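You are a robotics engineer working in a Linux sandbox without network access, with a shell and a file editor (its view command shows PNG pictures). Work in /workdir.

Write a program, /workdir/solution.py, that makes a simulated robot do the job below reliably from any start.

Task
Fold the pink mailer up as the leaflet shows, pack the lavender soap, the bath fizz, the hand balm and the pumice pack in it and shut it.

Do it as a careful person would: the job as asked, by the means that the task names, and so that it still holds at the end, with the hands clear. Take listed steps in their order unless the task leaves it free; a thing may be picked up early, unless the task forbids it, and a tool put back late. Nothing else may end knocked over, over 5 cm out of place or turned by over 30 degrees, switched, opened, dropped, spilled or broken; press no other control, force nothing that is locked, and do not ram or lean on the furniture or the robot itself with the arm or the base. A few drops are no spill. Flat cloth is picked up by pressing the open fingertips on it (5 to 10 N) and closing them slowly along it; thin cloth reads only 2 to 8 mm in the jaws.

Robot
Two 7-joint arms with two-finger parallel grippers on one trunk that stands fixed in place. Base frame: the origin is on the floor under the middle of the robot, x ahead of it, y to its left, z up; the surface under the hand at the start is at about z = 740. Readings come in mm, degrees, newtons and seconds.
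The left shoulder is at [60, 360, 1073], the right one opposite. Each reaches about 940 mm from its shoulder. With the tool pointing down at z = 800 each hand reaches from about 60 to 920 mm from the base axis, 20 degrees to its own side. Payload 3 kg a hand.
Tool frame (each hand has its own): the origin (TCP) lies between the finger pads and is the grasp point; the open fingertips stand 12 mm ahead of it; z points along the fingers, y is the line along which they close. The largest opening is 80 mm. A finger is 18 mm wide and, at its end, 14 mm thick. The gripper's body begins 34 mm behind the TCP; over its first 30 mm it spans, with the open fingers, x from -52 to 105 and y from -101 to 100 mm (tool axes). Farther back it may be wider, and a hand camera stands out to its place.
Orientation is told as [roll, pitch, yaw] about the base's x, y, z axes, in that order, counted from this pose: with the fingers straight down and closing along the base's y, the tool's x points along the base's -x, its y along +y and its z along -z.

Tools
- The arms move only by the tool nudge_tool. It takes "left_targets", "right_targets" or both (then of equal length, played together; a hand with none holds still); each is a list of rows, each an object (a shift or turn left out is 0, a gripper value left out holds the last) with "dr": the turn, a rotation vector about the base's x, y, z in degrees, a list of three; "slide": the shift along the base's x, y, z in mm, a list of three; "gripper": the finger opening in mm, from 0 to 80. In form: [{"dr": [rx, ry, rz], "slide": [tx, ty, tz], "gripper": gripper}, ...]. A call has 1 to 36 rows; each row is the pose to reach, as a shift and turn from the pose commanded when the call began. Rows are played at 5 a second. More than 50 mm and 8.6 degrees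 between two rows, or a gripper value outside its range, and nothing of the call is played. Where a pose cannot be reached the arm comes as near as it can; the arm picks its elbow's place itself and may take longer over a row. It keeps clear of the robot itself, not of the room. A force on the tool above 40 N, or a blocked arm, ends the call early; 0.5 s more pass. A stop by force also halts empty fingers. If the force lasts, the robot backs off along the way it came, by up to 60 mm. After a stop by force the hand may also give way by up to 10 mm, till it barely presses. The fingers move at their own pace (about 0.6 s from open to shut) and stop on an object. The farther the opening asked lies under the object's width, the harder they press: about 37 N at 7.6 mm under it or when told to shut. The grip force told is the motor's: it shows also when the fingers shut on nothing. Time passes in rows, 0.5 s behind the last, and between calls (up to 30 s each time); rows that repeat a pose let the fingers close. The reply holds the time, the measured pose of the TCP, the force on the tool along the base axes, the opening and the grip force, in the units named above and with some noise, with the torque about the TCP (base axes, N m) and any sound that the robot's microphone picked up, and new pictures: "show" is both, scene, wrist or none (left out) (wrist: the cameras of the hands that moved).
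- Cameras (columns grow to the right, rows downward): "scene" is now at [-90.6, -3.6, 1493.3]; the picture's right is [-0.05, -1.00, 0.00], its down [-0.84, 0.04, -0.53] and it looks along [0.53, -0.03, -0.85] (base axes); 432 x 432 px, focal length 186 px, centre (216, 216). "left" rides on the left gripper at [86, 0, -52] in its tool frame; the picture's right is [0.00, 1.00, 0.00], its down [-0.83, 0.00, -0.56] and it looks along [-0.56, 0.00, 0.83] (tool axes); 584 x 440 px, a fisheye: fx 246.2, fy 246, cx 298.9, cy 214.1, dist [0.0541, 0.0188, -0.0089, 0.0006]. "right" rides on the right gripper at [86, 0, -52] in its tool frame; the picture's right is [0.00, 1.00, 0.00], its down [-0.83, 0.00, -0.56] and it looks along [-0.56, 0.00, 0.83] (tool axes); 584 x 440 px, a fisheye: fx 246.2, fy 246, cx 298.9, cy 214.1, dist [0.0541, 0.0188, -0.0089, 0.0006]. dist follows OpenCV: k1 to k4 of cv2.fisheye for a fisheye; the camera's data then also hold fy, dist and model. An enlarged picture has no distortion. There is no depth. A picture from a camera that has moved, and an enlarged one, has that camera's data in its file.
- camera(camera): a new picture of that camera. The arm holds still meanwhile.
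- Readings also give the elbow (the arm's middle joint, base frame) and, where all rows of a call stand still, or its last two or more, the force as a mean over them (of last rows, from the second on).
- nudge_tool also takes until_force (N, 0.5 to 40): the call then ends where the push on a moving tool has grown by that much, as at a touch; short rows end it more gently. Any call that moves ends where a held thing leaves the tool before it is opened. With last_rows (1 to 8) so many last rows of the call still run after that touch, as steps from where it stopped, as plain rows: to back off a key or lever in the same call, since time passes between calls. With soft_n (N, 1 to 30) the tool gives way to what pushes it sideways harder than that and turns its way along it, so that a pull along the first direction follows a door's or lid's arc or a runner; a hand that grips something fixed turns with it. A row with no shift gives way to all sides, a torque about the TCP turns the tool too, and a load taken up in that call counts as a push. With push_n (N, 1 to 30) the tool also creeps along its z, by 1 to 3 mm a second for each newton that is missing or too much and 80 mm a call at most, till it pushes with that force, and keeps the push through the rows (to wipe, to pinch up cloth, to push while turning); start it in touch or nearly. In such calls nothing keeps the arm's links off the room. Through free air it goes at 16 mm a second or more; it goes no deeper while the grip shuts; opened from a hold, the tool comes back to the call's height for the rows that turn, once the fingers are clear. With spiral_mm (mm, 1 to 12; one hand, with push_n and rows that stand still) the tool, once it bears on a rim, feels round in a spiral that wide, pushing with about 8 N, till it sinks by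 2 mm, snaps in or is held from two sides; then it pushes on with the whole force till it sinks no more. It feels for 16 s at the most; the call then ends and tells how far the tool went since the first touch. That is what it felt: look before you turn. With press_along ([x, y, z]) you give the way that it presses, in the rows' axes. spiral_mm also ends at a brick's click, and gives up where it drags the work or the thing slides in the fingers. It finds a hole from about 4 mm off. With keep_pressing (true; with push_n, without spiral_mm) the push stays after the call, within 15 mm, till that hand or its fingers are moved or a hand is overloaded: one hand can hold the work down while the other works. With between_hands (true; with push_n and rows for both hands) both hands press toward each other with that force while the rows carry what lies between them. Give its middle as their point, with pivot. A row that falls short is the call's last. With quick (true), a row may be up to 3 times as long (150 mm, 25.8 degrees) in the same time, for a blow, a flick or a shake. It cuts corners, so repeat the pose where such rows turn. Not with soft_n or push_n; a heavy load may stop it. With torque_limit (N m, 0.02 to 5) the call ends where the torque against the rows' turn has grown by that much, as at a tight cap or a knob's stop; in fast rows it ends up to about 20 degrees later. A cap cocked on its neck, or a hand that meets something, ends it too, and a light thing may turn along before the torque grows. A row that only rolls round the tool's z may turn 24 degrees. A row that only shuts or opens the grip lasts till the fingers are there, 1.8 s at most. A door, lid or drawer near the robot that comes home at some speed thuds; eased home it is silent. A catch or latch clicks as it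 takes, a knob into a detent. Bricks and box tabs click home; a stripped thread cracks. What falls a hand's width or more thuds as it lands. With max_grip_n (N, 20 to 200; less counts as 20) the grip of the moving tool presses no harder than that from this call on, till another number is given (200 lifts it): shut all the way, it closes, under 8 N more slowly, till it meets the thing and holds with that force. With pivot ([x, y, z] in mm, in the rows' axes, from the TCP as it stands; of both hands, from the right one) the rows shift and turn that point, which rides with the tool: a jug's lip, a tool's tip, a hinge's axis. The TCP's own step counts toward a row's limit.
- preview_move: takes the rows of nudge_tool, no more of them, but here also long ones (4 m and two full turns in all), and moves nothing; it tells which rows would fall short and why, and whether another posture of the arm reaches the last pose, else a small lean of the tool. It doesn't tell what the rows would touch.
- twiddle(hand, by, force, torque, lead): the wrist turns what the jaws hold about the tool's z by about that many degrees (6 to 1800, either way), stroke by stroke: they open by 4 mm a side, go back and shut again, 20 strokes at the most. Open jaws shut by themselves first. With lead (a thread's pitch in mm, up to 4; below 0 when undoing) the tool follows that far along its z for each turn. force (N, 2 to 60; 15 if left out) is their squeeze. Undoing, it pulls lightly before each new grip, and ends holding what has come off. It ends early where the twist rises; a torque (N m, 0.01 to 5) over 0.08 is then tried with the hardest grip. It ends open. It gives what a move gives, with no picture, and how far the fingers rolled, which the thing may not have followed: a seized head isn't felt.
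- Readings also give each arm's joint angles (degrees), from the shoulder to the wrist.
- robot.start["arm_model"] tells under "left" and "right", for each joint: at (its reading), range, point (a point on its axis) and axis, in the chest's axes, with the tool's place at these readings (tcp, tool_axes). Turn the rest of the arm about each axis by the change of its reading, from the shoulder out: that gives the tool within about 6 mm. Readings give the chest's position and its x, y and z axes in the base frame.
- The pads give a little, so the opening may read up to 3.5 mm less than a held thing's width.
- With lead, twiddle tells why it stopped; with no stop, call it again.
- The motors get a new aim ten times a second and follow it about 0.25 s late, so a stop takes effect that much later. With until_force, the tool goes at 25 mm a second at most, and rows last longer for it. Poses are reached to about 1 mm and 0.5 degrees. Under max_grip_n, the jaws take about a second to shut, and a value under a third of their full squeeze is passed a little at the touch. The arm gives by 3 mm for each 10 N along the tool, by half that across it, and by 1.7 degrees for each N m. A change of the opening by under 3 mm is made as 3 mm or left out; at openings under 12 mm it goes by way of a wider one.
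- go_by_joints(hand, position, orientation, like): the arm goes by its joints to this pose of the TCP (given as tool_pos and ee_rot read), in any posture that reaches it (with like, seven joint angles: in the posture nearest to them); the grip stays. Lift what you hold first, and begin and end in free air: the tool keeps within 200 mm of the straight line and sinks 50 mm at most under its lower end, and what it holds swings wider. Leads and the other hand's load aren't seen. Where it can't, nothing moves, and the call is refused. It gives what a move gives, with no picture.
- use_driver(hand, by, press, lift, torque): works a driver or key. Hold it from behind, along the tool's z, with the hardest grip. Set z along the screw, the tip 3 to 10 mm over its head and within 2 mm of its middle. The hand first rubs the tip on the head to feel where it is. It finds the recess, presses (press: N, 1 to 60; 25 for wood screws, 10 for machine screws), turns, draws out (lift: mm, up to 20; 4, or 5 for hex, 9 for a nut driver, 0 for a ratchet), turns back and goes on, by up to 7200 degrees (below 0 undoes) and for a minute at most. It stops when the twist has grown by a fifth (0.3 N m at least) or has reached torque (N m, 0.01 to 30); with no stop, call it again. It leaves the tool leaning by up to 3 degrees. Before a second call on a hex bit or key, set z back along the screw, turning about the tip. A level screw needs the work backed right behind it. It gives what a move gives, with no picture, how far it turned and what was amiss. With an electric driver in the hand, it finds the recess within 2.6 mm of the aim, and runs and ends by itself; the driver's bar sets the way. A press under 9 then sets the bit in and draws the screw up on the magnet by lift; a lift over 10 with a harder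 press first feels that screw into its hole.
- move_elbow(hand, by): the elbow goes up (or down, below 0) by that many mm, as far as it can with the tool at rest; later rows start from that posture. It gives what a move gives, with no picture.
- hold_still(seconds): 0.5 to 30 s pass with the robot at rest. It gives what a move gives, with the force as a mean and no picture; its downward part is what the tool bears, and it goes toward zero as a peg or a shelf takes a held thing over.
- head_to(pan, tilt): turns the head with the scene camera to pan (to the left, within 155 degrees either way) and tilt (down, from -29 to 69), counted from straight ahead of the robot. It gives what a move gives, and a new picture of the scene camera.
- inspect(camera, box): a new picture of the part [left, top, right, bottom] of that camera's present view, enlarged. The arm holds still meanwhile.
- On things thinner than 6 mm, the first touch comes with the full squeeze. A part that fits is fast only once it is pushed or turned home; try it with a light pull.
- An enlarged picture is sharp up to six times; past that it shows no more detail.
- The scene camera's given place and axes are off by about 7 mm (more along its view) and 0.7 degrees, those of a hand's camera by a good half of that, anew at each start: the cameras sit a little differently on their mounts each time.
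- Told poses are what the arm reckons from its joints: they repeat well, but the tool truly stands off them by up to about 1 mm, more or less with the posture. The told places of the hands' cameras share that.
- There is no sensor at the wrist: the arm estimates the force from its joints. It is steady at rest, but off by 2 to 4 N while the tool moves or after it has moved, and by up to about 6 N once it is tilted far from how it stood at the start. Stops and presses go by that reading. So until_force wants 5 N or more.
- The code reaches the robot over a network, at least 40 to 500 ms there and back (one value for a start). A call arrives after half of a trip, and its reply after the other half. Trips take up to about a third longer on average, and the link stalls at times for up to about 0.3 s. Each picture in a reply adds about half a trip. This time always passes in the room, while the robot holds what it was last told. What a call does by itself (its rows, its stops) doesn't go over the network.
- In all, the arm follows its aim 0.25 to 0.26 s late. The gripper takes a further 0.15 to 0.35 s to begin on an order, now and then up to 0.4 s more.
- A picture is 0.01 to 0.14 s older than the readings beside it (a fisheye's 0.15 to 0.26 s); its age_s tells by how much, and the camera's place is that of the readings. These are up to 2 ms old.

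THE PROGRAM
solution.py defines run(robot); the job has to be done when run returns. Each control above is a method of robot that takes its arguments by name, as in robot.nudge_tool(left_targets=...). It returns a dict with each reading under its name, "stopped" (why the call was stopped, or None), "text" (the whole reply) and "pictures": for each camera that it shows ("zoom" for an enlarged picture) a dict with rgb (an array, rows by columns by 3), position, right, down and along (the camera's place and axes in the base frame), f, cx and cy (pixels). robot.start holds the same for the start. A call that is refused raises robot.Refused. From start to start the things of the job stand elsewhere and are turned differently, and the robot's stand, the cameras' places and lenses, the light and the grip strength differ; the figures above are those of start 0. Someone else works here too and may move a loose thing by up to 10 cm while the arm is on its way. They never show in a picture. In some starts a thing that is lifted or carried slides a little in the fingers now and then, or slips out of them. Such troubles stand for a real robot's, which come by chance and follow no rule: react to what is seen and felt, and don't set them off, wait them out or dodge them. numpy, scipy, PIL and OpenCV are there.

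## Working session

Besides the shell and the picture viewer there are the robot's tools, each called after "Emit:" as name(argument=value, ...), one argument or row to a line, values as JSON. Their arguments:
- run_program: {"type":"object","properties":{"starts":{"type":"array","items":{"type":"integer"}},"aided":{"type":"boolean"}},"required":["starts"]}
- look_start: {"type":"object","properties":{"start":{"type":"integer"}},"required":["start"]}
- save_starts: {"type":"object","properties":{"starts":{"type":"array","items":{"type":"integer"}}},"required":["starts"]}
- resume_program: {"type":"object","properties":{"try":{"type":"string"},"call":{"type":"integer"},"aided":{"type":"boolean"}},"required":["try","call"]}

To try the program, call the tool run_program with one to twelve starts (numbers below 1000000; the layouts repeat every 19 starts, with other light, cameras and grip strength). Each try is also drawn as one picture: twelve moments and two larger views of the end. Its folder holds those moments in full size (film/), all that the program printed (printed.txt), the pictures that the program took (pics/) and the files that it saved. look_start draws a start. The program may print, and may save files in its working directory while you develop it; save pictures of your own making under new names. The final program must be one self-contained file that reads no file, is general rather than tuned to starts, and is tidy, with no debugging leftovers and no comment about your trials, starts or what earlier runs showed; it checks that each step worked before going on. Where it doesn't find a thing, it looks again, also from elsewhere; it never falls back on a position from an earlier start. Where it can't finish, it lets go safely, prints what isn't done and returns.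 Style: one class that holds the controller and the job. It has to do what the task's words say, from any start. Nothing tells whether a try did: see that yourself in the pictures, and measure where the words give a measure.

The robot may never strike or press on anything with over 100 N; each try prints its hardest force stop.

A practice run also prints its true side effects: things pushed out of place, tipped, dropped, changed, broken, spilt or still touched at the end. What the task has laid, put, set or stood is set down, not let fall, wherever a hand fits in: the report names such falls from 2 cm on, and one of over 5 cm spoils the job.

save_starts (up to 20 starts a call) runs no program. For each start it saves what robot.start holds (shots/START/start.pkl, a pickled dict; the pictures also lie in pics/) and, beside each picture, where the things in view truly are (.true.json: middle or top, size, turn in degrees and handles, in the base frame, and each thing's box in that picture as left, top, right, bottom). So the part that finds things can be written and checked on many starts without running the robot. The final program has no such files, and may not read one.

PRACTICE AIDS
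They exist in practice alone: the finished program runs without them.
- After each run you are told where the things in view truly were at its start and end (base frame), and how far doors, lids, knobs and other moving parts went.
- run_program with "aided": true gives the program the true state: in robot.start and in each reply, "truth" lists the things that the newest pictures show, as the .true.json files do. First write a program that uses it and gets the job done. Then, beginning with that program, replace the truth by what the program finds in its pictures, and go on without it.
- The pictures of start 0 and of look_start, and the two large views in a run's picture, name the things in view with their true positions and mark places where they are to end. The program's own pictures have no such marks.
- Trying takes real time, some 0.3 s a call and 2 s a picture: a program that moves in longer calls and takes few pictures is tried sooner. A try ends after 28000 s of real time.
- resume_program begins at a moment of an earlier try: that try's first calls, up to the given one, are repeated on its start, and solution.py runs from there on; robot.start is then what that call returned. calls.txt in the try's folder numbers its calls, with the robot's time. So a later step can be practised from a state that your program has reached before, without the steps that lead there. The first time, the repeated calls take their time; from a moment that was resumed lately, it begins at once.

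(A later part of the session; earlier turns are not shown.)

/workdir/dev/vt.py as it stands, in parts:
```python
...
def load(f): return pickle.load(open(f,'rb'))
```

```bash
cd /workdir; cat dev/t1.py dev/t2.py dev/t3.py dev/arm.py dev/sheet.py; ls runs/054_start11 runs/055_start8 runs/057_start11 runs/060_start11; python3 -c "
import pickle
d=pickle.load(open('shots/0/start.pkl','rb'))
print(d.keys()); print(d['text'])
for t in d['truth']: print(t)
print(d['arm_model'])
"
```

```text
exec(open('/workdir/dev/vt.py').read())
res={}; cal={}
for r in sorted(glob.glob('runs/055_*')):
    v=V(); print(r)
    for f in sorted(glob.glob(r+'/c*.pkl')):
        d=load(f)
        if d['tag'] not in('start','parked','notch','dragged','calib') or 'pink mailer' not in d['truth']: continue
        t0=time.time(); views=[v.view(c,p) for c,p in d['pics'].items()]; tp,tf=truth(d)
        if d['tag'] in('start',): v.hunt(views[0],np.arange(0,360,4))
        if d['tag'] in('dragged',): v.place=tp+[8,-7,2]
        t1=time.time(); v.fit(views,{},16,True)
        e=v.place-tp; e[2]=wrap(e[2]); print('  %-8s'%d['tag'],e,'seen %.2f n %d'%(v.seen(),len(v.hits)),*v.mounts.values())
        if d['tag'] in('notch','dragged','calib'):
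          for c,ed,gap,top,w in v.dbg:
            for i,g,t,sz in zip(ed['idx'],gap,top,ed['size']):
                if t>.4 and sz>.6: res.setdefault(i,[]).append(g/sz)
    cal[r]=v
pickle.dump({r:(v.mounts,v.beige) for r,v in cal.items()},open('dev/cal.pkl','wb'))
for k,n in enumerate(NAMES):
    if n.endswith('-'): continue
    print(n,' '.join('(%.0f,%.0f)%+.1f'%(*EDGE_POINT[i][:2],np.median(res[i])) for i in sorted(res) if EDGE_PANEL[i]==k and len(res[i])>5 and EDGE_POINT[i][0]>-5))
exec(open('/workdir/dev/vt.py').read())
cal=load('dev/cal.pkl'); rows=[]; rng=np.random.default_rng(0)
def test(v,f,folds,doubt,reach=16,learn=False,show=True,off=8):
    d=load(f); views=[v.view(c,p) for c,p in d['pics'].items()]; tp,tf=truth(d)
    v.place=tp+rng.uniform(-1,1,3)*[off,off,off/3]; v.folds=dict(folds); t0=time.time(); v.fit(views,doubt,reach,learn)
    e=v.place-tp; e[2]=wrap(e[2])
    print(f[5:-4],e,'seen %.2f n %d %.2fs'%(v.seen(),len(v.hits),time.time()-t0),' '.join('%s=%.0f/%s(%.1f)'%(n,v.folds[n],'%.0f'%tf[n] if n in tf else '?',v.seen(n)) for n in doubt))
    if show: rows.append(draw(v,views,1.2))
if __name__=='__main__' and len(sys.argv)<2:
  for r in ('5','8','10','13'):
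    r='runs/055_start'+r; v=V(); v.mounts,v.beige=cal[r]
    for f in sorted(glob.glob(r+'/c*reheld.pkl')): test(v,f,{'front':45},{'front':20},show=r.endswith('t5'))
    for f in sorted(glob.glob(r+'/c*walls.pkl')): test(v,f,{'front':80,'back':75,'lid':-8},{'front':25,'back':25,'lid':12},reach=30,off=20)
  cv2.imwrite('pics/a.png',np.vstack(rows))
import sys; sys.argv.append('x')
exec(open('/workdir/dev/t2.py').read())
for r in ('5','8','13'):
    r='runs/055_start'+r; v=V(); v.mounts,v.beige=cal[r]
    for f in sorted(glob.glob(r+'/c*reheld.pkl')):
        d=load(f); views=[v.view(c,p) for c,p in d['pics'].items()]; v.place,v.folds=truth(d); print(v.place,v.folds,d['truth']['pink mailer'],d['B'][:2,3]); rows.append(draw(v,views,1.2))
        v.slide(views,{'front':20},16); print(v.place)
cv2.imwrite('pics/a.png',np.vstack(rows))
import pickle,numpy as np,sys
sys.path.insert(0,'dev')
from lib0 import *
ST=pickle.load(open('shots/11/start.pkl','rb')); AM=ST['arm_model']; CH=np.array(ST['chest position'])
def chain(h,q):
    M=np.eye(4); pts=[]; m=AM[h]
    for p,ax,at,a in zip(np.array(m['point']),m['axis'],m['at'],q):
        pts.append((M@[*p,1])[:3]+CH); M=M@T(p)@T(R=rot(ax,a-at))@T(-p)
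    return np.array(pts),T(CH)@M@T(m['tcp'],np.array(m['tool_axes']).T)
if __name__=='__main__':
    print(AM['right']); np.set_printoptions(precision=0,suppress=True,linewidth=160)
    for n,l,r in (('0',[28.6,12.6,21.4,130.1,-7.2,38.3,55.1],[33.5,35.5,-8.8,90.1,6.2,54.8,22.7]),('1',[-117.3,-25.7,154.8,150,57.7,12.3,-14.4],[31.9,31.9,13.6,129.4,79.2,12.8,-127.4]),('5',[-1.9,32.2,37.2,131.3,100.4,22.8,-157.3],[-43.9,57.1,49.2,142.3,-56.5,2.1,-44.7]),('18',[-47.6,-70.6,111.7,148.4,98.1,62.3,-14.4],[19.5,36.2,10.9,121.7,-16.5,23.6,43.5]),('054',[-33.3,48.2,64.6,131.8,-67.1,46.2,79.6],[-121.1,45.4,128.9,151.1,-37.1,66.5,34.5])):
        for h,q in (('left',l),('right',r)):
            p,M=chain(h,q); print(n,h,'elbow',p[3],'wrist',p[5],'j7',p[6],'tcp',M[:3,3])
import sys,glob,cv2,numpy as np
d=sorted(glob.glob('runs/*'))[-1] if sys.argv[1]=='-' else glob.glob('runs/%s_*'%sys.argv[1])[0]
size=int(sys.argv[2]) if len(sys.argv)>2 else 400
cols=int(sys.argv[3]) if len(sys.argv)>3 else 4
fs=sorted(f for f in glob.glob(d+'/pics/*.png') if (len(sys.argv)>5 and any(k in f for k in sys.argv[5].split(','))) or (len(sys.argv)<6 and 'zoom' in f))
if len(sys.argv)>4: fs=eval('fs[%s]'%sys.argv[4])
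ims=[]
for f in fs:
    im=cv2.imread(f); h,w=im.shape[:2]
    if w>h: im=im[:,(w-h)//2:(w+h)//2]
    im=cv2.resize(im,(size,size),interpolation=cv2.INTER_AREA); cv2.putText(im,f.split('/')[-1][:-4],(3,14),0,.5,(0,255,255),1); ims.append(im)
cols=min(cols,len(ims))
while len(ims)%cols: ims.append(ims[0]*0)
cv2.imwrite('pics/sheet.png',np.vstack([np.hstack(ims[i:i+cols]) for i in range(0,len(ims),cols)]))
print(d,len(fs))
runs/054_start11:
c01_side_1.pkl
c02_took.pkl
c03_ears.pkl
c04_latched.pkl
c05_tray.pkl
c06_carried.pkl
calls.txt
film
film.png
pics
printed.txt
solution.py

runs/055_start8:
c01_start.pkl
c02_startl.pkl
c03_startr.pkl
c04_item.pkl
c05_item.pkl
c06_parked.pkl
c07_notch.pkl
c08_dragged.pkl
c09_calib.pkl
c10_reheld.pkl
calls.txt
film
film.png
pics
printed.txt
solution.py

runs/057_start11:
c01_w1.pkl
c02_w2.pkl
c03_w3.pkl
c04_wing_rest.pkl
c05_flaps.pkl
c06_lid36.pkl
c07_tuck108.pkl
c08_in.pkl
c09_down.pkl
calls.txt
film
film.png
pics
printed.txt
solution.py

runs/060_start11:
c01_tray.pkl
c02_slipped.pkl
c03_slipped.pkl
c04_packed.pkl
c05_flaps.pkl
c06_in.pkl
c07_end.pkl
c08_end.pkl
calls.txt
film
film.png
pics
printed.txt
solution.py
dict_keys(['stopped', 'text', 'time', 'left_tool_pos', 'left_ee_rot', 'left_wrist_force', 'left_wrist_torque', 'left_width', 'left_gripper_force', 'left_joint angles', 'left_elbow', 'right_tool_pos', 'right_ee_rot', 'right_wrist_force', 'right_wrist_torque', 'right_width', 'right_gripper_force', 'right_joint angles', 'right_elbow', 'chest position', 'chest axes', 'head pan, tilt', 'pictures', 'arm_model'])
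time: 0.0
left_tool_pos: [492.3, 221.5, 1080.6]
left_ee_rot: [0.0, 0.0, 0.1]
left_wrist_force: [0.0, 0.0, 0.0]
left_wrist_torque: [0.0, 0.0, 0.0]
left_width: 80.1
left_gripper_force: 0.0
left_joint angles: [7.9, -16.7, 9.3, 135.2, 3.0, 61.3, 15.4]
left_elbow: [45.2, 349.0, 1399.1]
right_tool_pos: [559.9, -245.9, 1049.8]
right_ee_rot: [0.0, 0.0, 0.1]
right_wrist_force: [0.0, 0.0, 0.0]
right_wrist_torque: [0.0, 0.0, 0.0]
right_width: 80.1
right_gripper_force: 0.1
right_joint angles: [7.6, -4.6, 5.2, 127.3, 0.5, 57.3, 12.4]
right_elbow: [115.0, -344.9, 1395.0]
chest position: [0.1, -0.1, 1073.0]
chest axes: [[1.0, 0.0004, 0.0], [-0.0004, 1.0, 0.0], [0.0, 0.0, 1.0]]
head pan, tilt: [-2.7, 57.8]Traceback (most recent call last):
  File "<string>", line 5, in <module>
    for t in d['truth']: print(t)
             ~^^^^^^^^^
KeyError: 'truth'
```

View /workdir/runs/055_start10/film.png

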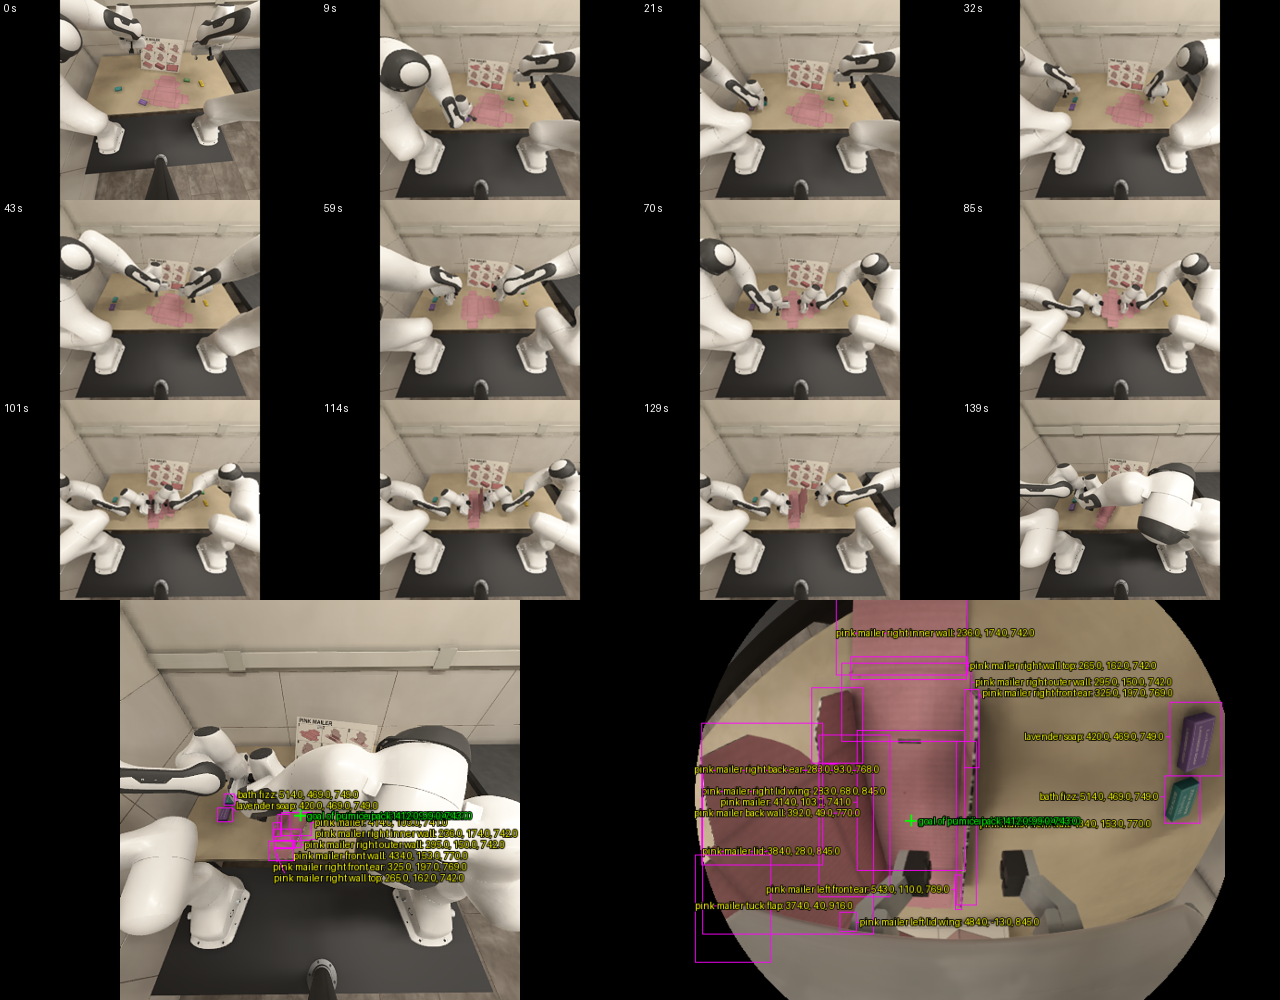

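```bash
cd /workdir; ls shots/0 shots/0/pics; python3 - <<'E'
import json,glob,pickle
for i in range(19):
    t=json.load(open(glob.glob('shots/%d/pics/*scene.true.json'%i)[0]))
    t=t if isinstance(t,list) else t.get('things',t)
    print(i,' | '.join('%s %d,%d,%d'%(x['name'][:7],*x['centre'][:2],x.get('yaw',0)) for x in t if 'centre' in x and ('mailer ' not in x['name'])))
d=pickle.load(open('shots/0/start.pkl','rb')); print(d['arm_model'])
E
```

```text
shots/0:
pics
start.pkl

shots/0/pics:
000_left.json
000_left.png
000_left.true.json
000_right.json
000_right.png
000_right.true.json
000_scene.json
000_scene.png
000_scene.true.json
0 pink ma 569,51,107 | lavende 646,360,-19 | bath fi 756,259,-115 | hand ba 773,-296,-80 | pumice  549,-321,126
1 pink ma 458,-13,-99 | lavende 377,383,70 | bath fi 613,408,-116 | hand ba 554,-239,6 | pumice  454,-289,140
2 pink ma 485,48,122 | lavende 521,231,129 | bath fi 457,378,69 | hand ba 441,-362,-98 | pumice  623,-234,-143
3 pink ma 475,-19,-60 | lavende 646,329,72 | bath fi 508,276,3 | hand ba 452,-504,120 | pumice  798,-175,-60
4 pink ma 485,14,-156 | lavende 299,138,-132 | bath fi 472,236,18 | hand ba 330,-294,99 | pumice  457,-311,-98
5 pink ma 631,36,66 | lavende 552,272,-159 | bath fi 444,354,-60 | hand ba 511,-295,135 | pumice  424,-102,116
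6 pink ma 506,132,100 | lavende 559,363,-62 | bath fi 647,332,-91 | hand ba 467,-217,-176 | pumice  583,-283,5
7 pink ma 641,56,116 | lavende 417,389,127 | bath fi 515,353,-28 | hand ba 515,-260,18 | pumice  787,-199,-26
8 pink ma 509,28,-34 | lavende 390,298,-178 | bath fi 521,315,-41 | hand ba 631,-325,176 | pumice  399,-323,9
9 pink ma 453,72,-116 | lavende 398,348,56 | bath fi 505,395,9 | hand ba 417,-242,-168 | pumice  494,-249,83
10 pink ma 343,-81,-103 | lavende 294,126,62 | bath fi 459,368,99 | hand ba 460,-460,-175 | pumice  515,-324,74
11 pink ma 482,-4,-88 | lavende 384,219,143 | bath fi 403,371,-88 | hand ba 430,-338,-157 | pumice  571,-418,-167
12 pink ma 493,-82,107 | lavende 500,249,-88 | bath fi 478,389,-168 | hand ba 440,-358,-151 | pumice  497,-429,-175
13 pink ma 586,15,-122 | lavende 518,279,-26 | bath fi 675,409,59 | hand ba 583,-277,21 | pumice  576,-360,49
14 pink ma 576,-143,59 | lavende 444,363,-24 | bath fi 522,152,16 | hand ba 381,-276,-27 | pumice  515,-481,13
15 pink ma 414,93,154 | lavende 679,302,72 | bath fi 484,263,141 | hand ba 589,-96,44 | pumice  569,-265,128
16 pink ma 491,-85,-154 | lavende 367,335,-147 | bath fi 636,137,-174 | hand ba 341,-428,168 | pumice  483,-463,-64
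17 pink ma 539,59,-73 | lavende 577,303,-66 | bath fi 675,341,-29 | hand ba 400,-323,164 | pumice  597,-352,-80
18 pink ma 392,54,-88 | lavende 319,347,176 | bath fi 529,337,-158 | hand ba 563,-224,-36 | pumice  533,-314,79
{'left': {'at': [7.88, -16.68, 9.33, 135.15, 3.05, 61.33, 15.39], 'range': [[-164.0, 164.0], [-99.0, 99.0], [-164.0, 164.0], [6.0, 174.0], [-164.0, 164.0], [-33.0, 179.0], [-209.0, 119.0]], 'point': [[60.0, 360.0, 0.0], [60.0, 360.0, 0.0], [-29.9, 372.4, 302.7], [45.6, 348.5, 326.1], [407.4, 244.5, 214.3], [407.4, 244.5, 214.3], [492.3, 221.2, 107.3]], 'axis': [[0.0, 0.0, -1.0], [0.1371, 0.9906, 0.0], [0.2844, -0.0394, -0.9579], [0.2891, 0.9562, 0.0465], [-0.8462, 0.2325, 0.4794], [0.2649, 0.9643, -0.0001], [-0.0003, 0.0002, 1.0]], 'slides': [False, False, False, False, False, False, False], 'tcp': [492.3, 221.2, 7.3], 'tool_axes': [[-1.0, -0.0006, -0.0003], [-0.0006, 1.0, -0.0002], [0.0003, -0.0002, -1.0]]}, 'right': {'at': [7.61, -4.63, 5.15, 127.28, 0.47, 57.31, 12.4], 'range': [[-164.0, 164.0], [-99.0, 99.0], [-164.0, 164.0], [6.0, 174.0], [-164.0, 164.0], [-33.0, 179.0], [-209.0, 119.0]], 'point': [[60.0, -360.0, 0.0], [60.0, -360.0, 0.0], [34.7, -363.4, 315.0], [114.9, -345.2, 321.6], [473.8, -265.0, 183.8], [473.8, -265.0, 183.8], [559.8, -246.0, 76.8]], 'axis': [[0.0, 0.0, 1.0], [-0.1325, 0.9912, 0.0], [-0.0801, -0.0107, 0.9967], [-0.2206, 0.9753, -0.0073], [0.8219, 0.1819, -0.5397], [-0.2163, 0.9763, -0.0004], [0.0004, -0.0003, -1.0]], 'slides': [False, False, False, False, False, False, False], 'tcp': [559.8, -246.0, -23.2], 'tool_axes': [[-1.0, -0.0016, -0.0004], [-0.0016, 1.0, -0.0003], [0.0004, -0.0003, -1.0]]}}
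```

```bash
cd /workdir; cat dev/r_053.py; ls pics | head -50; grep -l -i "leaflet" runs/*/solution.py | head; for r in 001 002 003 004 005 006; do ls -d runs/${r}_*; head -c 600 runs/${r}_*/printed.txt; done
```

```text
def run(robot):
    b=Job(robot); b.find('walls'); b.B=T((471,0,740),rot('z',-90)); L,R='left','right'
    b.latch(R)
    if b.A.get('rwt',90)<78: return
    b.mv(L,b.corner(90,-1)); b.mv(L,b.lc(L),grip=56); b.mv(L,[b.corner(90,-1,70),b.wall(190,-170)])
    b.m=-1; b.mv(R,[T((0,-25,0))@b.hold(130,87),b.hold(70,87),b.hold(27,87)],grip=30); b.mv(R,b.lc(R),grip=0); b.log('took',R); b.see('took')
    b.m=-1; b.front_ear(L); b.back_ear(L,88); b.back_ear2(L); b.see('ears')
    b.under(R,L,100,17); b.roll(L); b.latch(L)
    if b.A.get('lwt',90)<78: return
    b.mv(R,b.lc(R),grip=30); b.mv(R,b.hold(120)); b.play({h:[b.rest(h)] for h in OTHER}); b.m=1; b.find('tray',zoom=150)
    b.pack(); b.find('packed',zoom=150)
    b.mv(L,[b.wall(200,-150),b.corner(89,b.A.get('lid',0),70),b.corner(89,b.A.get('lid',0),15),b.corner(89,b.A.get('lid',0))],grip=56); b.mv(L,b.lc(L),grip=0); b.mv(L,b.corner(90,0)); b.log('lid',L)
    b.wing(R); b.see('wing')
    b.mv(L,b.lc(L),grip=56); b.mv(L,[b.corner(90,0,70),b.wall(200,-190)])
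    b.m=-1; b.wing(L,8); b.last=robot.hold_still(seconds=2); b.see('wing'); b.unwing(L); b.m=1; b.see('wing rest')
    b.tuck(L); b.unwing(R); b.see('flaps',zoom=150,at=(0,30,100))
    b.shut(L,R)
a.png
hands.png
leaf.png
rect.png
sheet.png
survey.png
top.png
top_s.png
runs/002_start1
runs/003_start0
dict_keys(['stopped', 'text', 'time', 'left_tool_pos', 'left_ee_rot', 'left_wrist_force', 'left_wrist_torque', 'left_width', 'left_gripper_force', 'left_joint angles', 'left_elbow', 'right_tool_pos', 'right_ee_rot', 'right_wrist_force', 'right_wrist_torque', 'right_width', 'right_gripper_force', 'right_joint angles', 'right_elbow', 'chest position', 'chest axes', 'head pan, tilt', 'truth', 'pictures', 'arm_model'])
{'name': 'pink mailer', 'centre': [569.0, 51.0, 741.0], 'size': [196.0, 103.0, 3.0], 'yaw': 107.0, 'tilt': 0, 'foot_top_z': [740.0, 743.0]}
{'name': 'lavender soap', 'centre': [646.runs/004_start11
 left [557.2, -4.0, 930.2] [0.0, 9.9, -0.3] err [0.2 0.  0.2] F [-0.5, -1.3, 1.1] w 80.1
 right [449.5, -399.9, 1050.4] [0.0, 0.0, 0.0] err [-0.5  0.1  0.4] F [2.0, -0.2, 0.3] w 80.1
 left [552.2, 126.3, 929.8] [-0.3, 9.8, -0.3] err [-0.3  0.4 -0.2] F [0.8, -1.2, 0.8] w 80.1
 right [449.8, -400.3, 1049.9] [0.1, 0.1, 0.0] err [-0.2 -0.3 -0.1] F [2.3, 0.9, 0.9] w 80.1
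 left [562.0, -134.1, 929.9] [0.2, 10.0, -0.1] err [ 0.5 -0.2 -0.1] F [-0.9, -1.9, 0.1] w 80.1
 right [449.7, -400.1, 1050.1] [0.0, 0.0, 0.0] err [-0.3 -0.1  0.1] F [2.3, 0.5, -0.3] w 80.1
 left [740.8, -0.9, 930.5] [-0.1, 9.9, -0.runs/005_start11
Traceback (most recent call last):
  File "solution.py", line 88, in run
    b.see('a')
    ~~~~~^^^^^
  File "solution.py", line 75, in see
    print(tag,'t=%.0f'%r['time'],m.get('centre'),m.get('yaw'),m.get('tilt'),' '.join('%s=%.0f'%kv for kv in sorted(s.angles(r).items())))
                       ~^^^^^^^^
KeyError: 'time'
runs/006_start11
a t=4 [482.0, -4.0, 741.0] -88.0 0 bw=-0 fw=0 lfe=-0 low=-0 rbe=0 rfe=-0 riw=-0 rlw=0 row=-0 rwt=-0
  stopped: stopped in row 2 (right hand): the force on the tool changed by as much as was asked; the commanded pose now lies on the row's line, as far along as the tool got
time: 6.7
left_tool_pos: [350.1, 51.7, 792.3]
left_ee_rot: [-0.2, 0.2, 1.8]
left_wrist_force: [-0.1, -1.4, 0.9]
left_wrist_torque: [0.16, 0.02, -0.08]
left_width: 0.0
left_gripper_force: 20.6
left_joint angles: [28.7, 16.8, 14.5, 150.2, -16.3, 13.9, 60.2]
left_elbow: [197.0, 261.1, 1352.1]
right_tool_pos: [499.0, -72.9, 757.4ls: cannot access 'runs/001_*': No such file or directory
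head: cannot open 'runs/001_*/printed.txt' for reading: No such file or directory
head: cannot open 'runs/002_*/printed.txt' for reading: No such file or directory
```

```bash
cd /workdir; cut -c1-190 runs/053_start11/printed.txt; cut -c1-190 runs/052_start11/printed.txt | head -40
```

```text
walls t=219 [471.0, 0.0, 742.0] -90.0 0 bw=91 fw=86 lid=3 rfe=90 riw=59 rlw=-1 row=90 rwt=98 tf=1
pinch r tip [96 -9 18] F [ 4 -2  7] w9 box [0 2 1] 0 bw=91 fw=85 lid=3 rfe=90 riw=109.8 row=90 rwt=70.3
load r tip [95 -9 18] F [ 7 -6 25] w9 box [0 2 1] 0 bw=91 fw=85 lid=3 rfe=90 riw=108.9 row=90 rwt=71.2
seat r tip [96 -9 18] F [1 0 1] w18 box [0 2 1] 0 bw=91 fw=85 lid=3 rfe=89 riw=103.1 row=90 rwt=75.9
  note: heard: click
again r tip [ 95 -10  17] F [ 3  0 -2] w9 box [0 2 2] 0 bw=91 fw=88 lid=4 rfe=90 riw=96.1 row=90 rwt=84.4
load r tip [ 95 -10  17] F [-2 -2 18] w9 box [0 2 1] 0 bw=91 fw=88 lid=4 rfe=89 riw=95.8 row=90 rwt=84.7
seat r tip [ 96 -10  17] F [ 0  1 -1] w18 box [0 2 1] 0 bw=91 fw=88 lid=3 rfe=89 riw=95.0 row=90 rwt=84.3
again r tip [ 95 -10  17] F [ 4  0 -1] w9 box [0 2 2] 0 bw=91 fw=88 lid=3 rfe=90 riw=93.6 row=90 rwt=86.9
jerk r tip [106 -10  17] F [-1  0  1] w25 box [3 1 2] 0 bw=91 fw=88 lid=3 rfe=89 riw=93.6 row=90 rwt=86.4
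seat r tip [106 -10  14] F [-2 -1 12] w25 box [3 1 1] 0 bw=91 fw=88 lid=3 rfe=89 riw=90.0 row=90 rwt=90.3
open t=242 [472.0, -1.0, 742.0] -90.0 0 fw=88 lbe=-1 lid=3 rfe=89 riw=89 rlw=-1 row=90 rwt=90 tf=1
took r tip [-69 -53  27] F [-1  1  1] w3 box [0 0 2] 0 bw=91 fw=88 lid=-2 rfe=89 riw=89.1 row=90 rwt=90.2
took t=253 [471.0, 0.0, 742.0] -90.0 1 bw=91 fw=88 lfe=-1 lid=-2 rfe=89 riw=89 rlw=-1 row=90 rwt=90
fe l tip [ 61 -31  20] F [-1  0  2] w80 box [ 0 -1  3] 0 fw=88 lfe=165 rfe=89 riw=89.1 row=90 rwt=90.2
fe rest l tip [151 -25  98] F [-1  0  1] w80 box [0 0 2] 0 bw=91 fw=88 lfe=86 rfe=89 riw=89.1 row=90 rwt=90.2
low l tip [133  80  23] F [-1  1  3] w0 box [ 0 -1  2] 0 fw=88 rfe=89 riw=89.1 row=90 rwt=90.2
be l tip [94 18 25] F [ 4 -1  8] w0 box [5 3 1] -3 fw=88 lbe=93 lfe=86 llw=51 rfe=89 riw=89.1 row=90 rwt=90.2
be rest l tip [197  10 118] F [ 1 -1  1] w0 box [0 0 2] 0 bw=91 fw=88 llw=23 rfe=89 riw=89.1 row=90 rwt=90.2
be2 l tip [74 24 25] F [ 5 -1  3] w80 box [7 7 2] -5 fw=87 lbe=121 lfe=86 rfe=89 riw=89.1 row=90 rwt=90.2
dwelt t=285 [478.0, -7.0, 742.0] -95.0 0 fw=87 lbe=121 lfe=86 liw=1 lwt=1 rfe=89 riw=89 row=90 rwt=90
be2 rest l tip [151   9  98] F [-1  2  1] w80 box [ 0 -1  2] 0 bw=88 fw=88 lbe=69 llw=30 rfe=89 riw=89.1 row=90 rwt=90.2
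ears t=288 [470.0, 0.0, 742.0] -90.0 0 bw=88 fw=88 lbe=69 liw=1 llw=30 lwt=1 rfe=89 riw=89 row=90 rwt=90
tilt l tip [240 -11  51] F [0 0 3] w0 box [ 5 -1 38] 0 bw=88 fw=88 lid=-4 rfe=89 riw=89.1 row=90 rwt=90.2
under l tip [196 -10  52] F [0 0 2] w0 box [ 5 -1 37] 0 bw=88 fw=88 lbe=69 rfe=89 riw=89.1 row=90 rwt=90.2
down l tip [178 -10  64] F [2 1 1] w0 box [1 1 3] 0 fw=88 lbe=71 lfe=86 liw=13.3 llw=30 low=24 lwt=17.2 rfe=89 riw=89.1 row=90 rwt=90.2
roll l tip [ 82 -10  92] F [1 0 8] w50 box [2 0 2] 0 fw=88 lbe=90 lfe=90 liw=7.5 llw=137 low=90 lwt=18.9 rfe=89 riw=89.1 row=90 rwt=90.2
roll l tip [ 55 -10  45] F [ 2 -2  6] w50 box [1 1 2] 0 fw=88 lbe=90 lfe=90 liw=13.7 llw=140 low=90 lwt=99.0 rfe=89 riw=89.1 row=90 rwt=90.2
roll l tip [ 87 -11  21] F [-1 -3  3] w27 box [1 1 2] 0 fw=88 lbe=90 lfe=90 liw=58.3 llw=134 low=90 lwt=98.9 rfe=89 riw=89.1 row=90 rwt=90.2
pinch l tip [ 95 -10  18] F [-1 -4  9] w9 box [1 1 2] 0 fw=87 lbe=90 lfe=90 liw=110.2 llw=119 low=90 lwt=69.9 rfe=89 riw=89.1 row=90 rwt=90.2
  note: heard: click
load l tip [ 95 -10  17] F [ 2 -7 26] w9 box [1 0 2] -1 fw=87 lbe=90 lfe=90 liw=99.5 llw=120 low=90 lwt=80.9 rfe=89 riw=89.1 row=90 rwt=90.2
seat l tip [ 95 -11  17] F [ 0 -1  0] w18 box [1 1 2] -1 fw=88 lbe=89 lfe=89 liw=97.9 llw=117 low=90 lwt=81.3 rfe=89 riw=89.1 row=90 rwt=90.2
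again l tip [ 94 -10  15] F [ 0 -3  2] w9 box [1 1 2] 0 fw=88 lbe=89 lfe=89 liw=94.0 llw=122 low=90 lwt=86.5 rfe=89 riw=89.1 row=90 rwt=90.2
load l tip [ 95 -11  15] F [-4 -6 21] w9 box [0 0 2] 0 fw=88 lbe=89 lfe=89 liw=94.0 llw=121 low=90 lwt=86.5 rfe=89 riw=89.1 row=90 rwt=90.2
seat l tip [ 95 -11  15] F [1 0 0] w18 box [1 0 2] 0 fw=88 lbe=89 lfe=89 liw=93.1 llw=118 low=90 lwt=86.2 rfe=89 riw=89.1 row=90 rwt=90.2
again l tip [ 95 -11  16] F [-2 -2  1] w9 box [1 0 2] 0 fw=88 lbe=89 lfe=89 liw=91.6 llw=122 low=90 lwt=88.9 rfe=89 riw=89.1 row=90 rwt=90.2
jerk l tip [105 -11  16] F [-7 -3  2] w26 box [-1  0  2] 0 fw=88 lbe=89 lfe=89 liw=92.1 llw=114 low=90 lwt=88.4 rfe=89 riw=89.1 row=90 rwt=90.2
seat l tip [104 -11  15] F [-5 -5 18] w25 box [-1 -1  2] 0 fw=88 lbe=89 lfe=89 liw=90.4 llw=114 low=90 lwt=90.1 rfe=89 riw=89.1 row=90 rwt=90.2
open t=322 [470.0, 0.0, 745.0] -90.0 2 fw=89 lfe=89 liw=90 llw=79 low=90 lwt=90 rfe=89 riw=89 row=90 rwt=90
tray t=330 [470.0, 0.0, 741.0] -90.0 0 lfe=89 liw=90 llw=79 low=90 lwt=90 rfe=89 riw=89 rlw=-1 row=90 rwt=90
  note: stopped in row 16 (left hand): the force on the tool passed its limit at 40 N (the readings are from after the stop); the commanded pose is now the measured one
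 left [466.8, 26.7, 789.2] [-1.1, -0.3, -0.1] err [0. 0. 0.] F [-0.2, -0.5, 5.7] w 33.0
 right [431.0, -328.9, 1032.1] [0.1, -0.1, 0.3] err [1.  1.1 0.1] F [0.6, -0.3, 2.1] w 30.0
[-19.4, 46.3, 54.5, 126.5, -62.7, 40.4, 79.9] [-121.1, 44.8, 129.0, 150.9, -36.8, 66.0, 34.2]
ABORT short
walls t=219 [471.0, 0.0, 742.0] -90.0 0 bw=91 fw=86 lid=3 rfe=90 riw=59 rlw=-1 row=90 rwt=98 tf=1
pinch r tip [95 -9 22] F [ 3 -2  5] w9 box [0 2 2] 0 bw=92 fw=85 lid=3 rfe=90 riw=110.5 row=90 rwt=69.6
eased r tip [101  -9  19] F [-5  3  5] w19 box [3 2 1] 0 bw=92 fw=85 lid=3 rfe=89 riw=106.5 row=90 rwt=69.8
seat r tip [100  -9  17] F [-4 -1 16] w19 box [3 2 1] 0 bw=92 fw=85 lid=3 rfe=89 riw=106.3 row=90 rwt=70.1
again r tip [ 95 -10  19] F [ 5 -1 -3] w9 box [0 2 3] 0 bw=92 fw=85 lid=3 rfe=90 riw=110.4 row=90 rwt=69.6
eased r tip [103 -10  19] F [-6  2  4] w20 box [6 2 3] 0 bw=92 fw=85 lid=3 rfe=89 riw=105.8 row=90 rwt=70.0
seat r tip [103  -9  16] F [-4  0 21] w19 box [5 2 1] 1 bw=92 fw=85 lid=3 rfe=89 riw=105.8 row=90 rwt=70.2
again r tip [ 96 -10  19] F [6 0 0] w9 box [0 2 3] 0 bw=92 fw=85 lid=3 rfe=90 riw=110.4 row=90 rwt=69.7
eased r tip [ 99 -10  18] F [0 1 3] w19 box [3 2 2] 0 bw=92 fw=85 lid=3 rfe=89 riw=104.1 row=90 rwt=70.6
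seat r tip [99 -9 17] F [ 2 -4 24] w19 box [3 2 1] 0 bw=92 fw=85 lid=3 rfe=89 riw=103.7 row=90 rwt=71.0
again r tip [ 95 -10  20] F [ 3  0 -1] w9 box [0 1 3] 0 bw=92 fw=85 lid=4 rfe=90 riw=111.1 row=90 rwt=68.9
open t=243 [472.0, -1.0, 742.0] -90.0 0 fw=85 lbe=-1 lid=2 rfe=86 riw=63 rlw=-1 row=51 rwt=54 tf=1
```

View /workdir/pics/leaf.png

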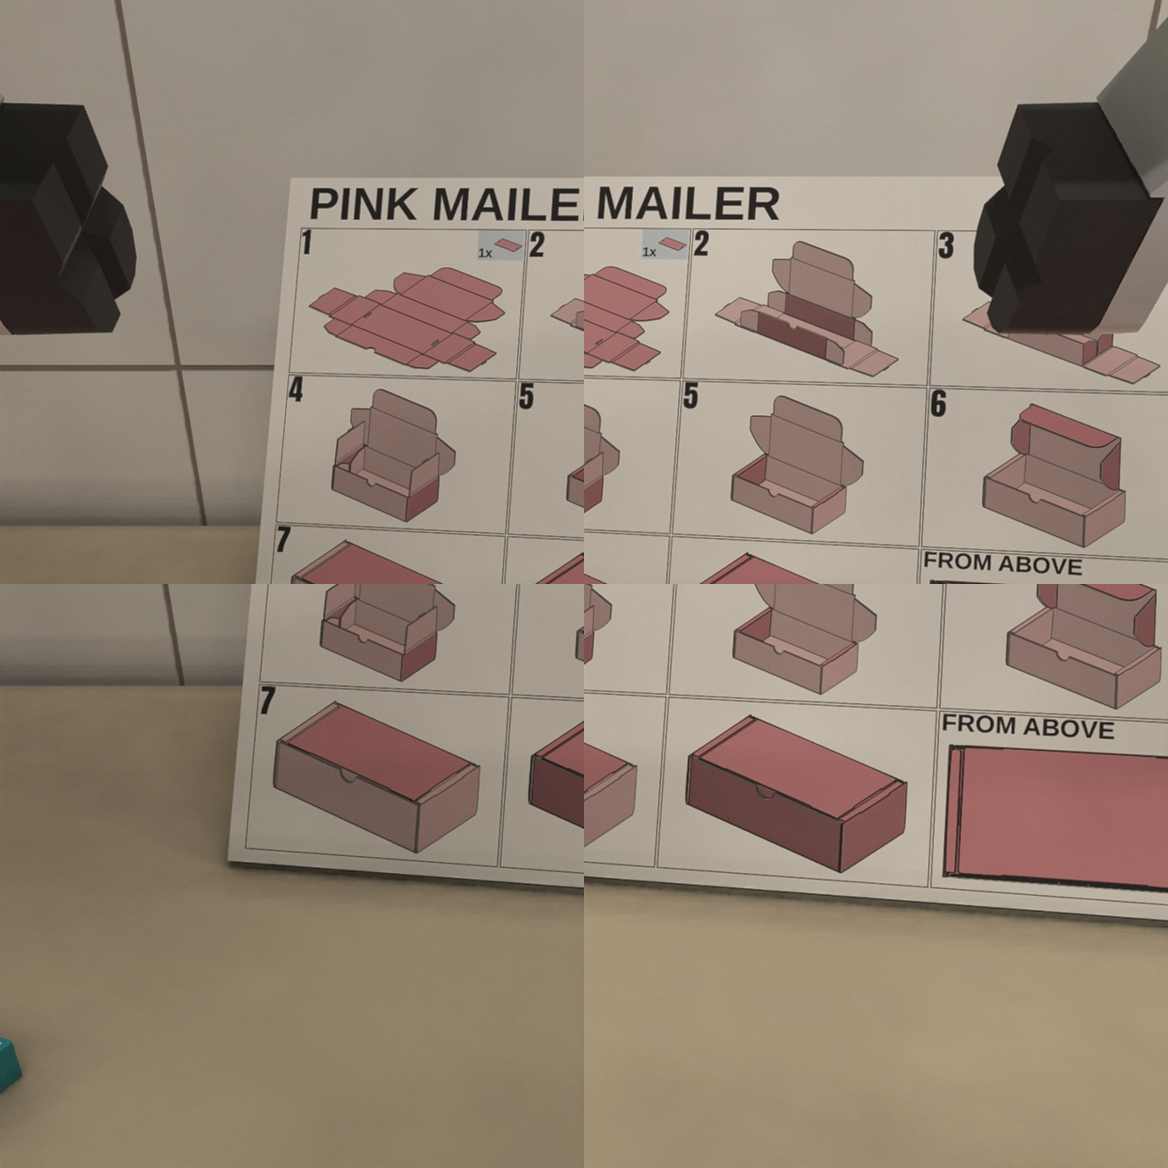

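```bash
cd /workdir; grep -l -E "drag|spin" runs/*/solution.py | head -20; grep -l -E "drag|spin" runs/*/printed.txt | head
```

```text
runs/027_start11/solution.py
runs/028_start11/solution.py
runs/029_start11/solution.py
runs/030_start11/solution.py
runs/031_start11/solution.py
runs/032_start11/solution.py
runs/033_start11/solution.py
runs/034_start11/solution.py
runs/035_start11/solution.py
runs/036_start11/solution.py
runs/037_start11/solution.py
runs/038_start11/solution.py
runs/039_start0/solution.py
runs/039_start1/solution.py
runs/039_start2/solution.py
runs/039_start3/solution.py
runs/040_start11/solution.py
runs/041_start11/solution.py
runs/042_start11/solution.py
runs/043_start11/solution.py
runs/027_start11/printed.txt
runs/028_start11/printed.txt
runs/029_start11/printed.txt
runs/030_start11/printed.txt
runs/031_start11/printed.txt
runs/032_start11/printed.txt
runs/035_start11/printed.txt
runs/055_start1/printed.txt
runs/055_start10/printed.txt
runs/055_start13/printed.txt
```

```bash
cd /workdir; for r in 027 028 029 030 031 032; do echo "== $r"; grep -A14 "^def run" runs/${r}_*/solution.py | head -16 | cut -c1-200; head -14 runs/${r}_*/printed.txt | cut -c1-150; done
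```

```text
== 027
def run(robot):
    b=Job(robot); b.frame(); b.park(); b.find('parked')
    b.drag('left',T((455,-70,740))); b.find('dragged')
    b.front('right','left'); b.see('end',zoom=200)
_run=run
def run(robot):
    try: _run(robot)
    except RuntimeError as e: print('ABORT',e)
parked lavender soap 43.8
parked bath fizz 39.0
parked hand balm 29.1
parked t=39 [482.0, -4.0, 741.0] -88.0 0 
touch 3.6000000000000227
[-1.4 -1.3  9.7]
[ 0.7 -0.3 10.9]
dragged t=58 [442.0, -39.0, 742.0] -73.0 0 
0 r tip [ -28 -107    1] F [ 0 -5  2] w0 box [-1  2  2] 0 
  note: right hand out of reach, approached as far as the arm can: row 21 (row 21: the arm would meet the robot's body; short by 3.0 mm and 2.0 degree
 left [515.0, -7.2, 758.0] [0.0, -25.3, -163.1] err [3.3 0.2 6.9] F [1.0, 1.8, 15.2] w 79.8
 right [323.4, -45.7, 789.1] [42.1, 0.1, -73.2] err [0. 0. 0.] F [-5.1, -2.9, -0.3] w 0.0
[34.6, 43.0, -0.3, 102.9, 24.9, 53.3, -147.1] [-41.1, -58.9, 123.6, 142.2, 157.2, 9.4, 18.5]
ABORT short
== 028
def run(robot):
    b=Job(robot); b.find('parked')
    b.drag(T((-40,-50,0))@b.B); b.play({h:[b.rest(h)] for h in OTHER}); b.find('dragged')
    b.drag(T((455,-70,740))); b.play({h:[b.rest(h)] for h in OTHER}); b.find('dragged')
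    if abs(b.yaw())>25: return
    b.front('right','left'); b.see('end',zoom=200)
_run=run
def run(robot):
    try: _run(robot)
    except RuntimeError as e: print('ABORT',e)
parked t=39 [482.0, -4.0, 741.0] -88.0 0 
{'left': np.float64(3.3999999999999773), 'right': np.float64(3.2999999999999545)} [-3.3  0.   8.8] [-0.7 -3.1  9.3]
[2.5 3.3 7.5] [2.5 0.5 7.4]
dragged t=56 [448.0, -51.0, 742.0] -89.0 0 
{'left': np.float64(3.5), 'right': np.float64(3.2999999999999545)} [-1.9  1.5  9.9] [ 0.  -1.1  9.2]
  note: stopped in row 3 (right hand): the force on the tool passed its limit at 40 N (the readings are from after the stop); the commanded pose is no
 left [443.4, 77.5, 755.8] [0.1, 0.0, 0.1] err [0. 0. 0.] F [-0.6, -1.4, 1.4] w 0.0
 right [453.1, -178.9, 755.4] [0.0, 0.0, -0.1] err [0. 0. 0.] F [-1.9, -0.6, 0.2] w 0.0
[35.4, 27.2, 0.7, 139.2, -1.6, 13.7, 37.7] [13.8, 24.3, 7.3, 146.6, -18.0, 9.8, 38.3]
ABORT short
== 029
def run(robot):
    b=Job(robot); b.find('parked')
    b.drag(T((455,-70,740))); b.play({h:[b.rest(h)] for h in OTHER}); b.find('dragged')
    if abs(b.yaw())>25: return
    b.front('right','left'); b.see('end',zoom=200)
_run=run
def run(robot):
    try: _run(robot)
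    except RuntimeError as e: print('ABORT',e)
parked t=39 [482.0, -4.0, 741.0] -88.0 0 
{'left': np.float64(4.899999999999977), 'right': np.float64(4.600000000000023)} [-1.4  0.3  9.1] [-2.3 -2.6 11.2]
[0.9 4.9 9.4] [-0.4 -2.7  9.5]
dragged t=60 [460.0, -24.0, 742.0] -26.0 0 
== 030
def run(robot):
    b=Job(robot); b.find('parked')
    b.drag(T((455,-70,740))); b.play({h:[b.rest(h)] for h in OTHER}); b.find('dragged')
    if abs(b.yaw())>25: return
    b.front('right','left'); b.see('end',zoom=200)
_run=run
def run(robot):
    try: _run(robot)
    except RuntimeError as e: print('ABORT',e)
parked t=39 [482.0, -4.0, 741.0] -88.0 0 
 left [321.8, 49.3, 753.3] [-0.2, -0.1, 0.1] err [-0.3  0.7  0.3] F [0.4, -1.5, 0.4] w 0.0
 right [586.4, 48.9, 753.7] [-0.2, -0.2, -0.1] err [-1.5  0.3  0.7] F [0.2, -2.7, 1.1] w 0.0
dragged t=59 [456.0, -67.0, 742.0] -1.0 0 
0 r tip [ -30 -108    0] F [ 1 -9  2] w0 box [0 1 2] 0 
28 r tip [-29 -90  71] F [  0 -10   2] w0 box [ 1  6 21] 0 bw=22 fw=9 low=2
in r tip [-30 -79  60] F [ 0 -3 -1] w0 box [ 1  7 22] 0 bw=23 fw=6 low=2
58 r tip [-30 -25 122] F [-1 -2  0] w0 box [ 0 25 44] 0 bw=56 fw=5 low=2
18 r tip [-31 -82  52] F [-2 12 36] w0 box [ 1  5 21] 0 bw=22 low=3
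unheld r tip [-31 -82  50] F [-3 10 28] w0 box [ 1  6 21] 0 bw=22
reheld l tip [-9 12  9] F [-1 -2 24] w80 box [1 1 4] 0 bw=17 fw=41
100 r tip [-30 -49  47] F [-1 -3 -4] w0 box [0 1 2] 0 bw=13 fw=94
rest r tip [ -31 -125   52] F [0 1 1] w0 box [0 1 1] 0 bw=13 fw=46
125 r tip [-29 -33  36] F [ 3 -4  0] w0 box [0 0 1] 0 bw=13 fw=125
== 031
def run(robot):
    b=Job(robot); b.find('dragged')
    b.front('right','left'); b.back('right','left'); b.play({h:[b.rest(h)] for h in OTHER}); b.see('end',zoom=200)
_run=run
def run(robot):
    try: _run(robot)
    except RuntimeError as e: print('ABORT',e)
dragged t=59 [456.0, -67.0, 742.0] -1.0 0 
0 r tip [ -28 -107    1] F [ 1 -8  1] w0 box [0 2 2] 0 
28 r tip [-27 -89  72] F [ 0 -6  2] w0 box [ 1  7 21] 0 bw=22 fw=9 low=2
in r tip [-26 -82  63] F [ 0 -9  4] w0 box [ 2  5 10] 0 bw=10 fw=39 low=2
58 r tip [-27 -27 123] F [ 3 -4  3] w0 box [ 2 15 33] 0 bw=37 fw=52 low=3
18 r tip [-27 -83  57] F [-2 -5  3] w0 box [1 4 7] 0 bw=6 fw=44
unheld r tip [-28 -81  56] F [1 2 1] w0 box [ 3 16 11] -1 bw=10 fw=24
reheld l tip [-9 21  7] F [-5  2 22] w80 box [ 1 13  1] -0 bw=10 fw=24
  note: stopped in row 7 (right hand): the force on the tool passed its limit at 40 N (the readings are from after the stop); the commanded pose is no
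 left [452.4, -20.8, 759.0] [0.0, -25.5, -91.6] err [3.  5.  9.2] F [-0.3, 0.9, 5.3] w 79.8
 right [430.7, -119.6, 796.0] [37.5, 0.1, -1.9] err [0. 0. 0.] F [0.9, -1.1, 0.3] w 0.0
[71.0, 36.6, -25.8, 124.7, 90.7, 30.7, -124.0] [-44.2, 45.5, 57.9, 154.5, -1.7, -6.3, 6.4]
ABORT short
== 032
def run(robot):
    b=Job(robot); b.find('dragged')
    b.front('right','left'); b.back('right','left'); b.play({h:[b.rest(h)] for h in OTHER}); b.see('end',zoom=200)
_run=run
def run(robot):
    try: _run(robot)
    except RuntimeError as e: print('ABORT',e)
dragged t=59 [456.0, -67.0, 742.0] -1.0 0 
0 r tip [ -28 -107    0] F [ 1 -9  1] w0 box [0 2 2] 0 
58 r tip [-28 -25 122] F [ 2 -3  1] w0 box [ 1 26 44] 0 bw=55 fw=6 low=3 row=3
off r tip [ -28 -151   70] F [-1  1 -1] w0 box [ 2  6 19] 0 bw=20 low=3 row=3
under r tip [-29 -88  22] F [ 2 -1  1] w0 box [ 0  0 20] -0 bw=21 low=3
55 r tip [-28 -29 103] F [ 0 -1  0] w0 box [ 0 19 45] -0 bw=56 fw=2 low=3
20 r tip [-28 -80  40] F [0 1 1] w0 box [ 0  1 24] -0 bw=26 fw=2 low=3
unheld r tip [-28 -80  40] F [0 1 2] w0 box [-1  4 24] -0 bw=25 fw=2
reheld l tip [-10  19  12] F [-5  1 35] w80 box [ 0 -3 16] -0 bw=23 fw=15 low=4 row=4
  note: stopped in row 7 (left hand): the force on the tool passed its limit at 42 N (the readings are from after the stop); the commanded pose is now
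 left [449.0, -30.3, 767.1] [-0.2, -26.5, -90.2] err [ 1.9  1.7 17.3] F [-0.5, 1.8, 9.1] w 80.1
 right [428.6, -128.8, 791.7] [0.0, -38.1, 89.2] err [0. 0. 0.] F [0.8, 0.9, -0.8] w 0.0
[71.1, 35.4, -25.0, 124.8, 91.1, 29.9, -122.4] [-47.2, 49.1, 49.7, 151.0, -47.5, -3.5, -49.7]
ABORT short
```

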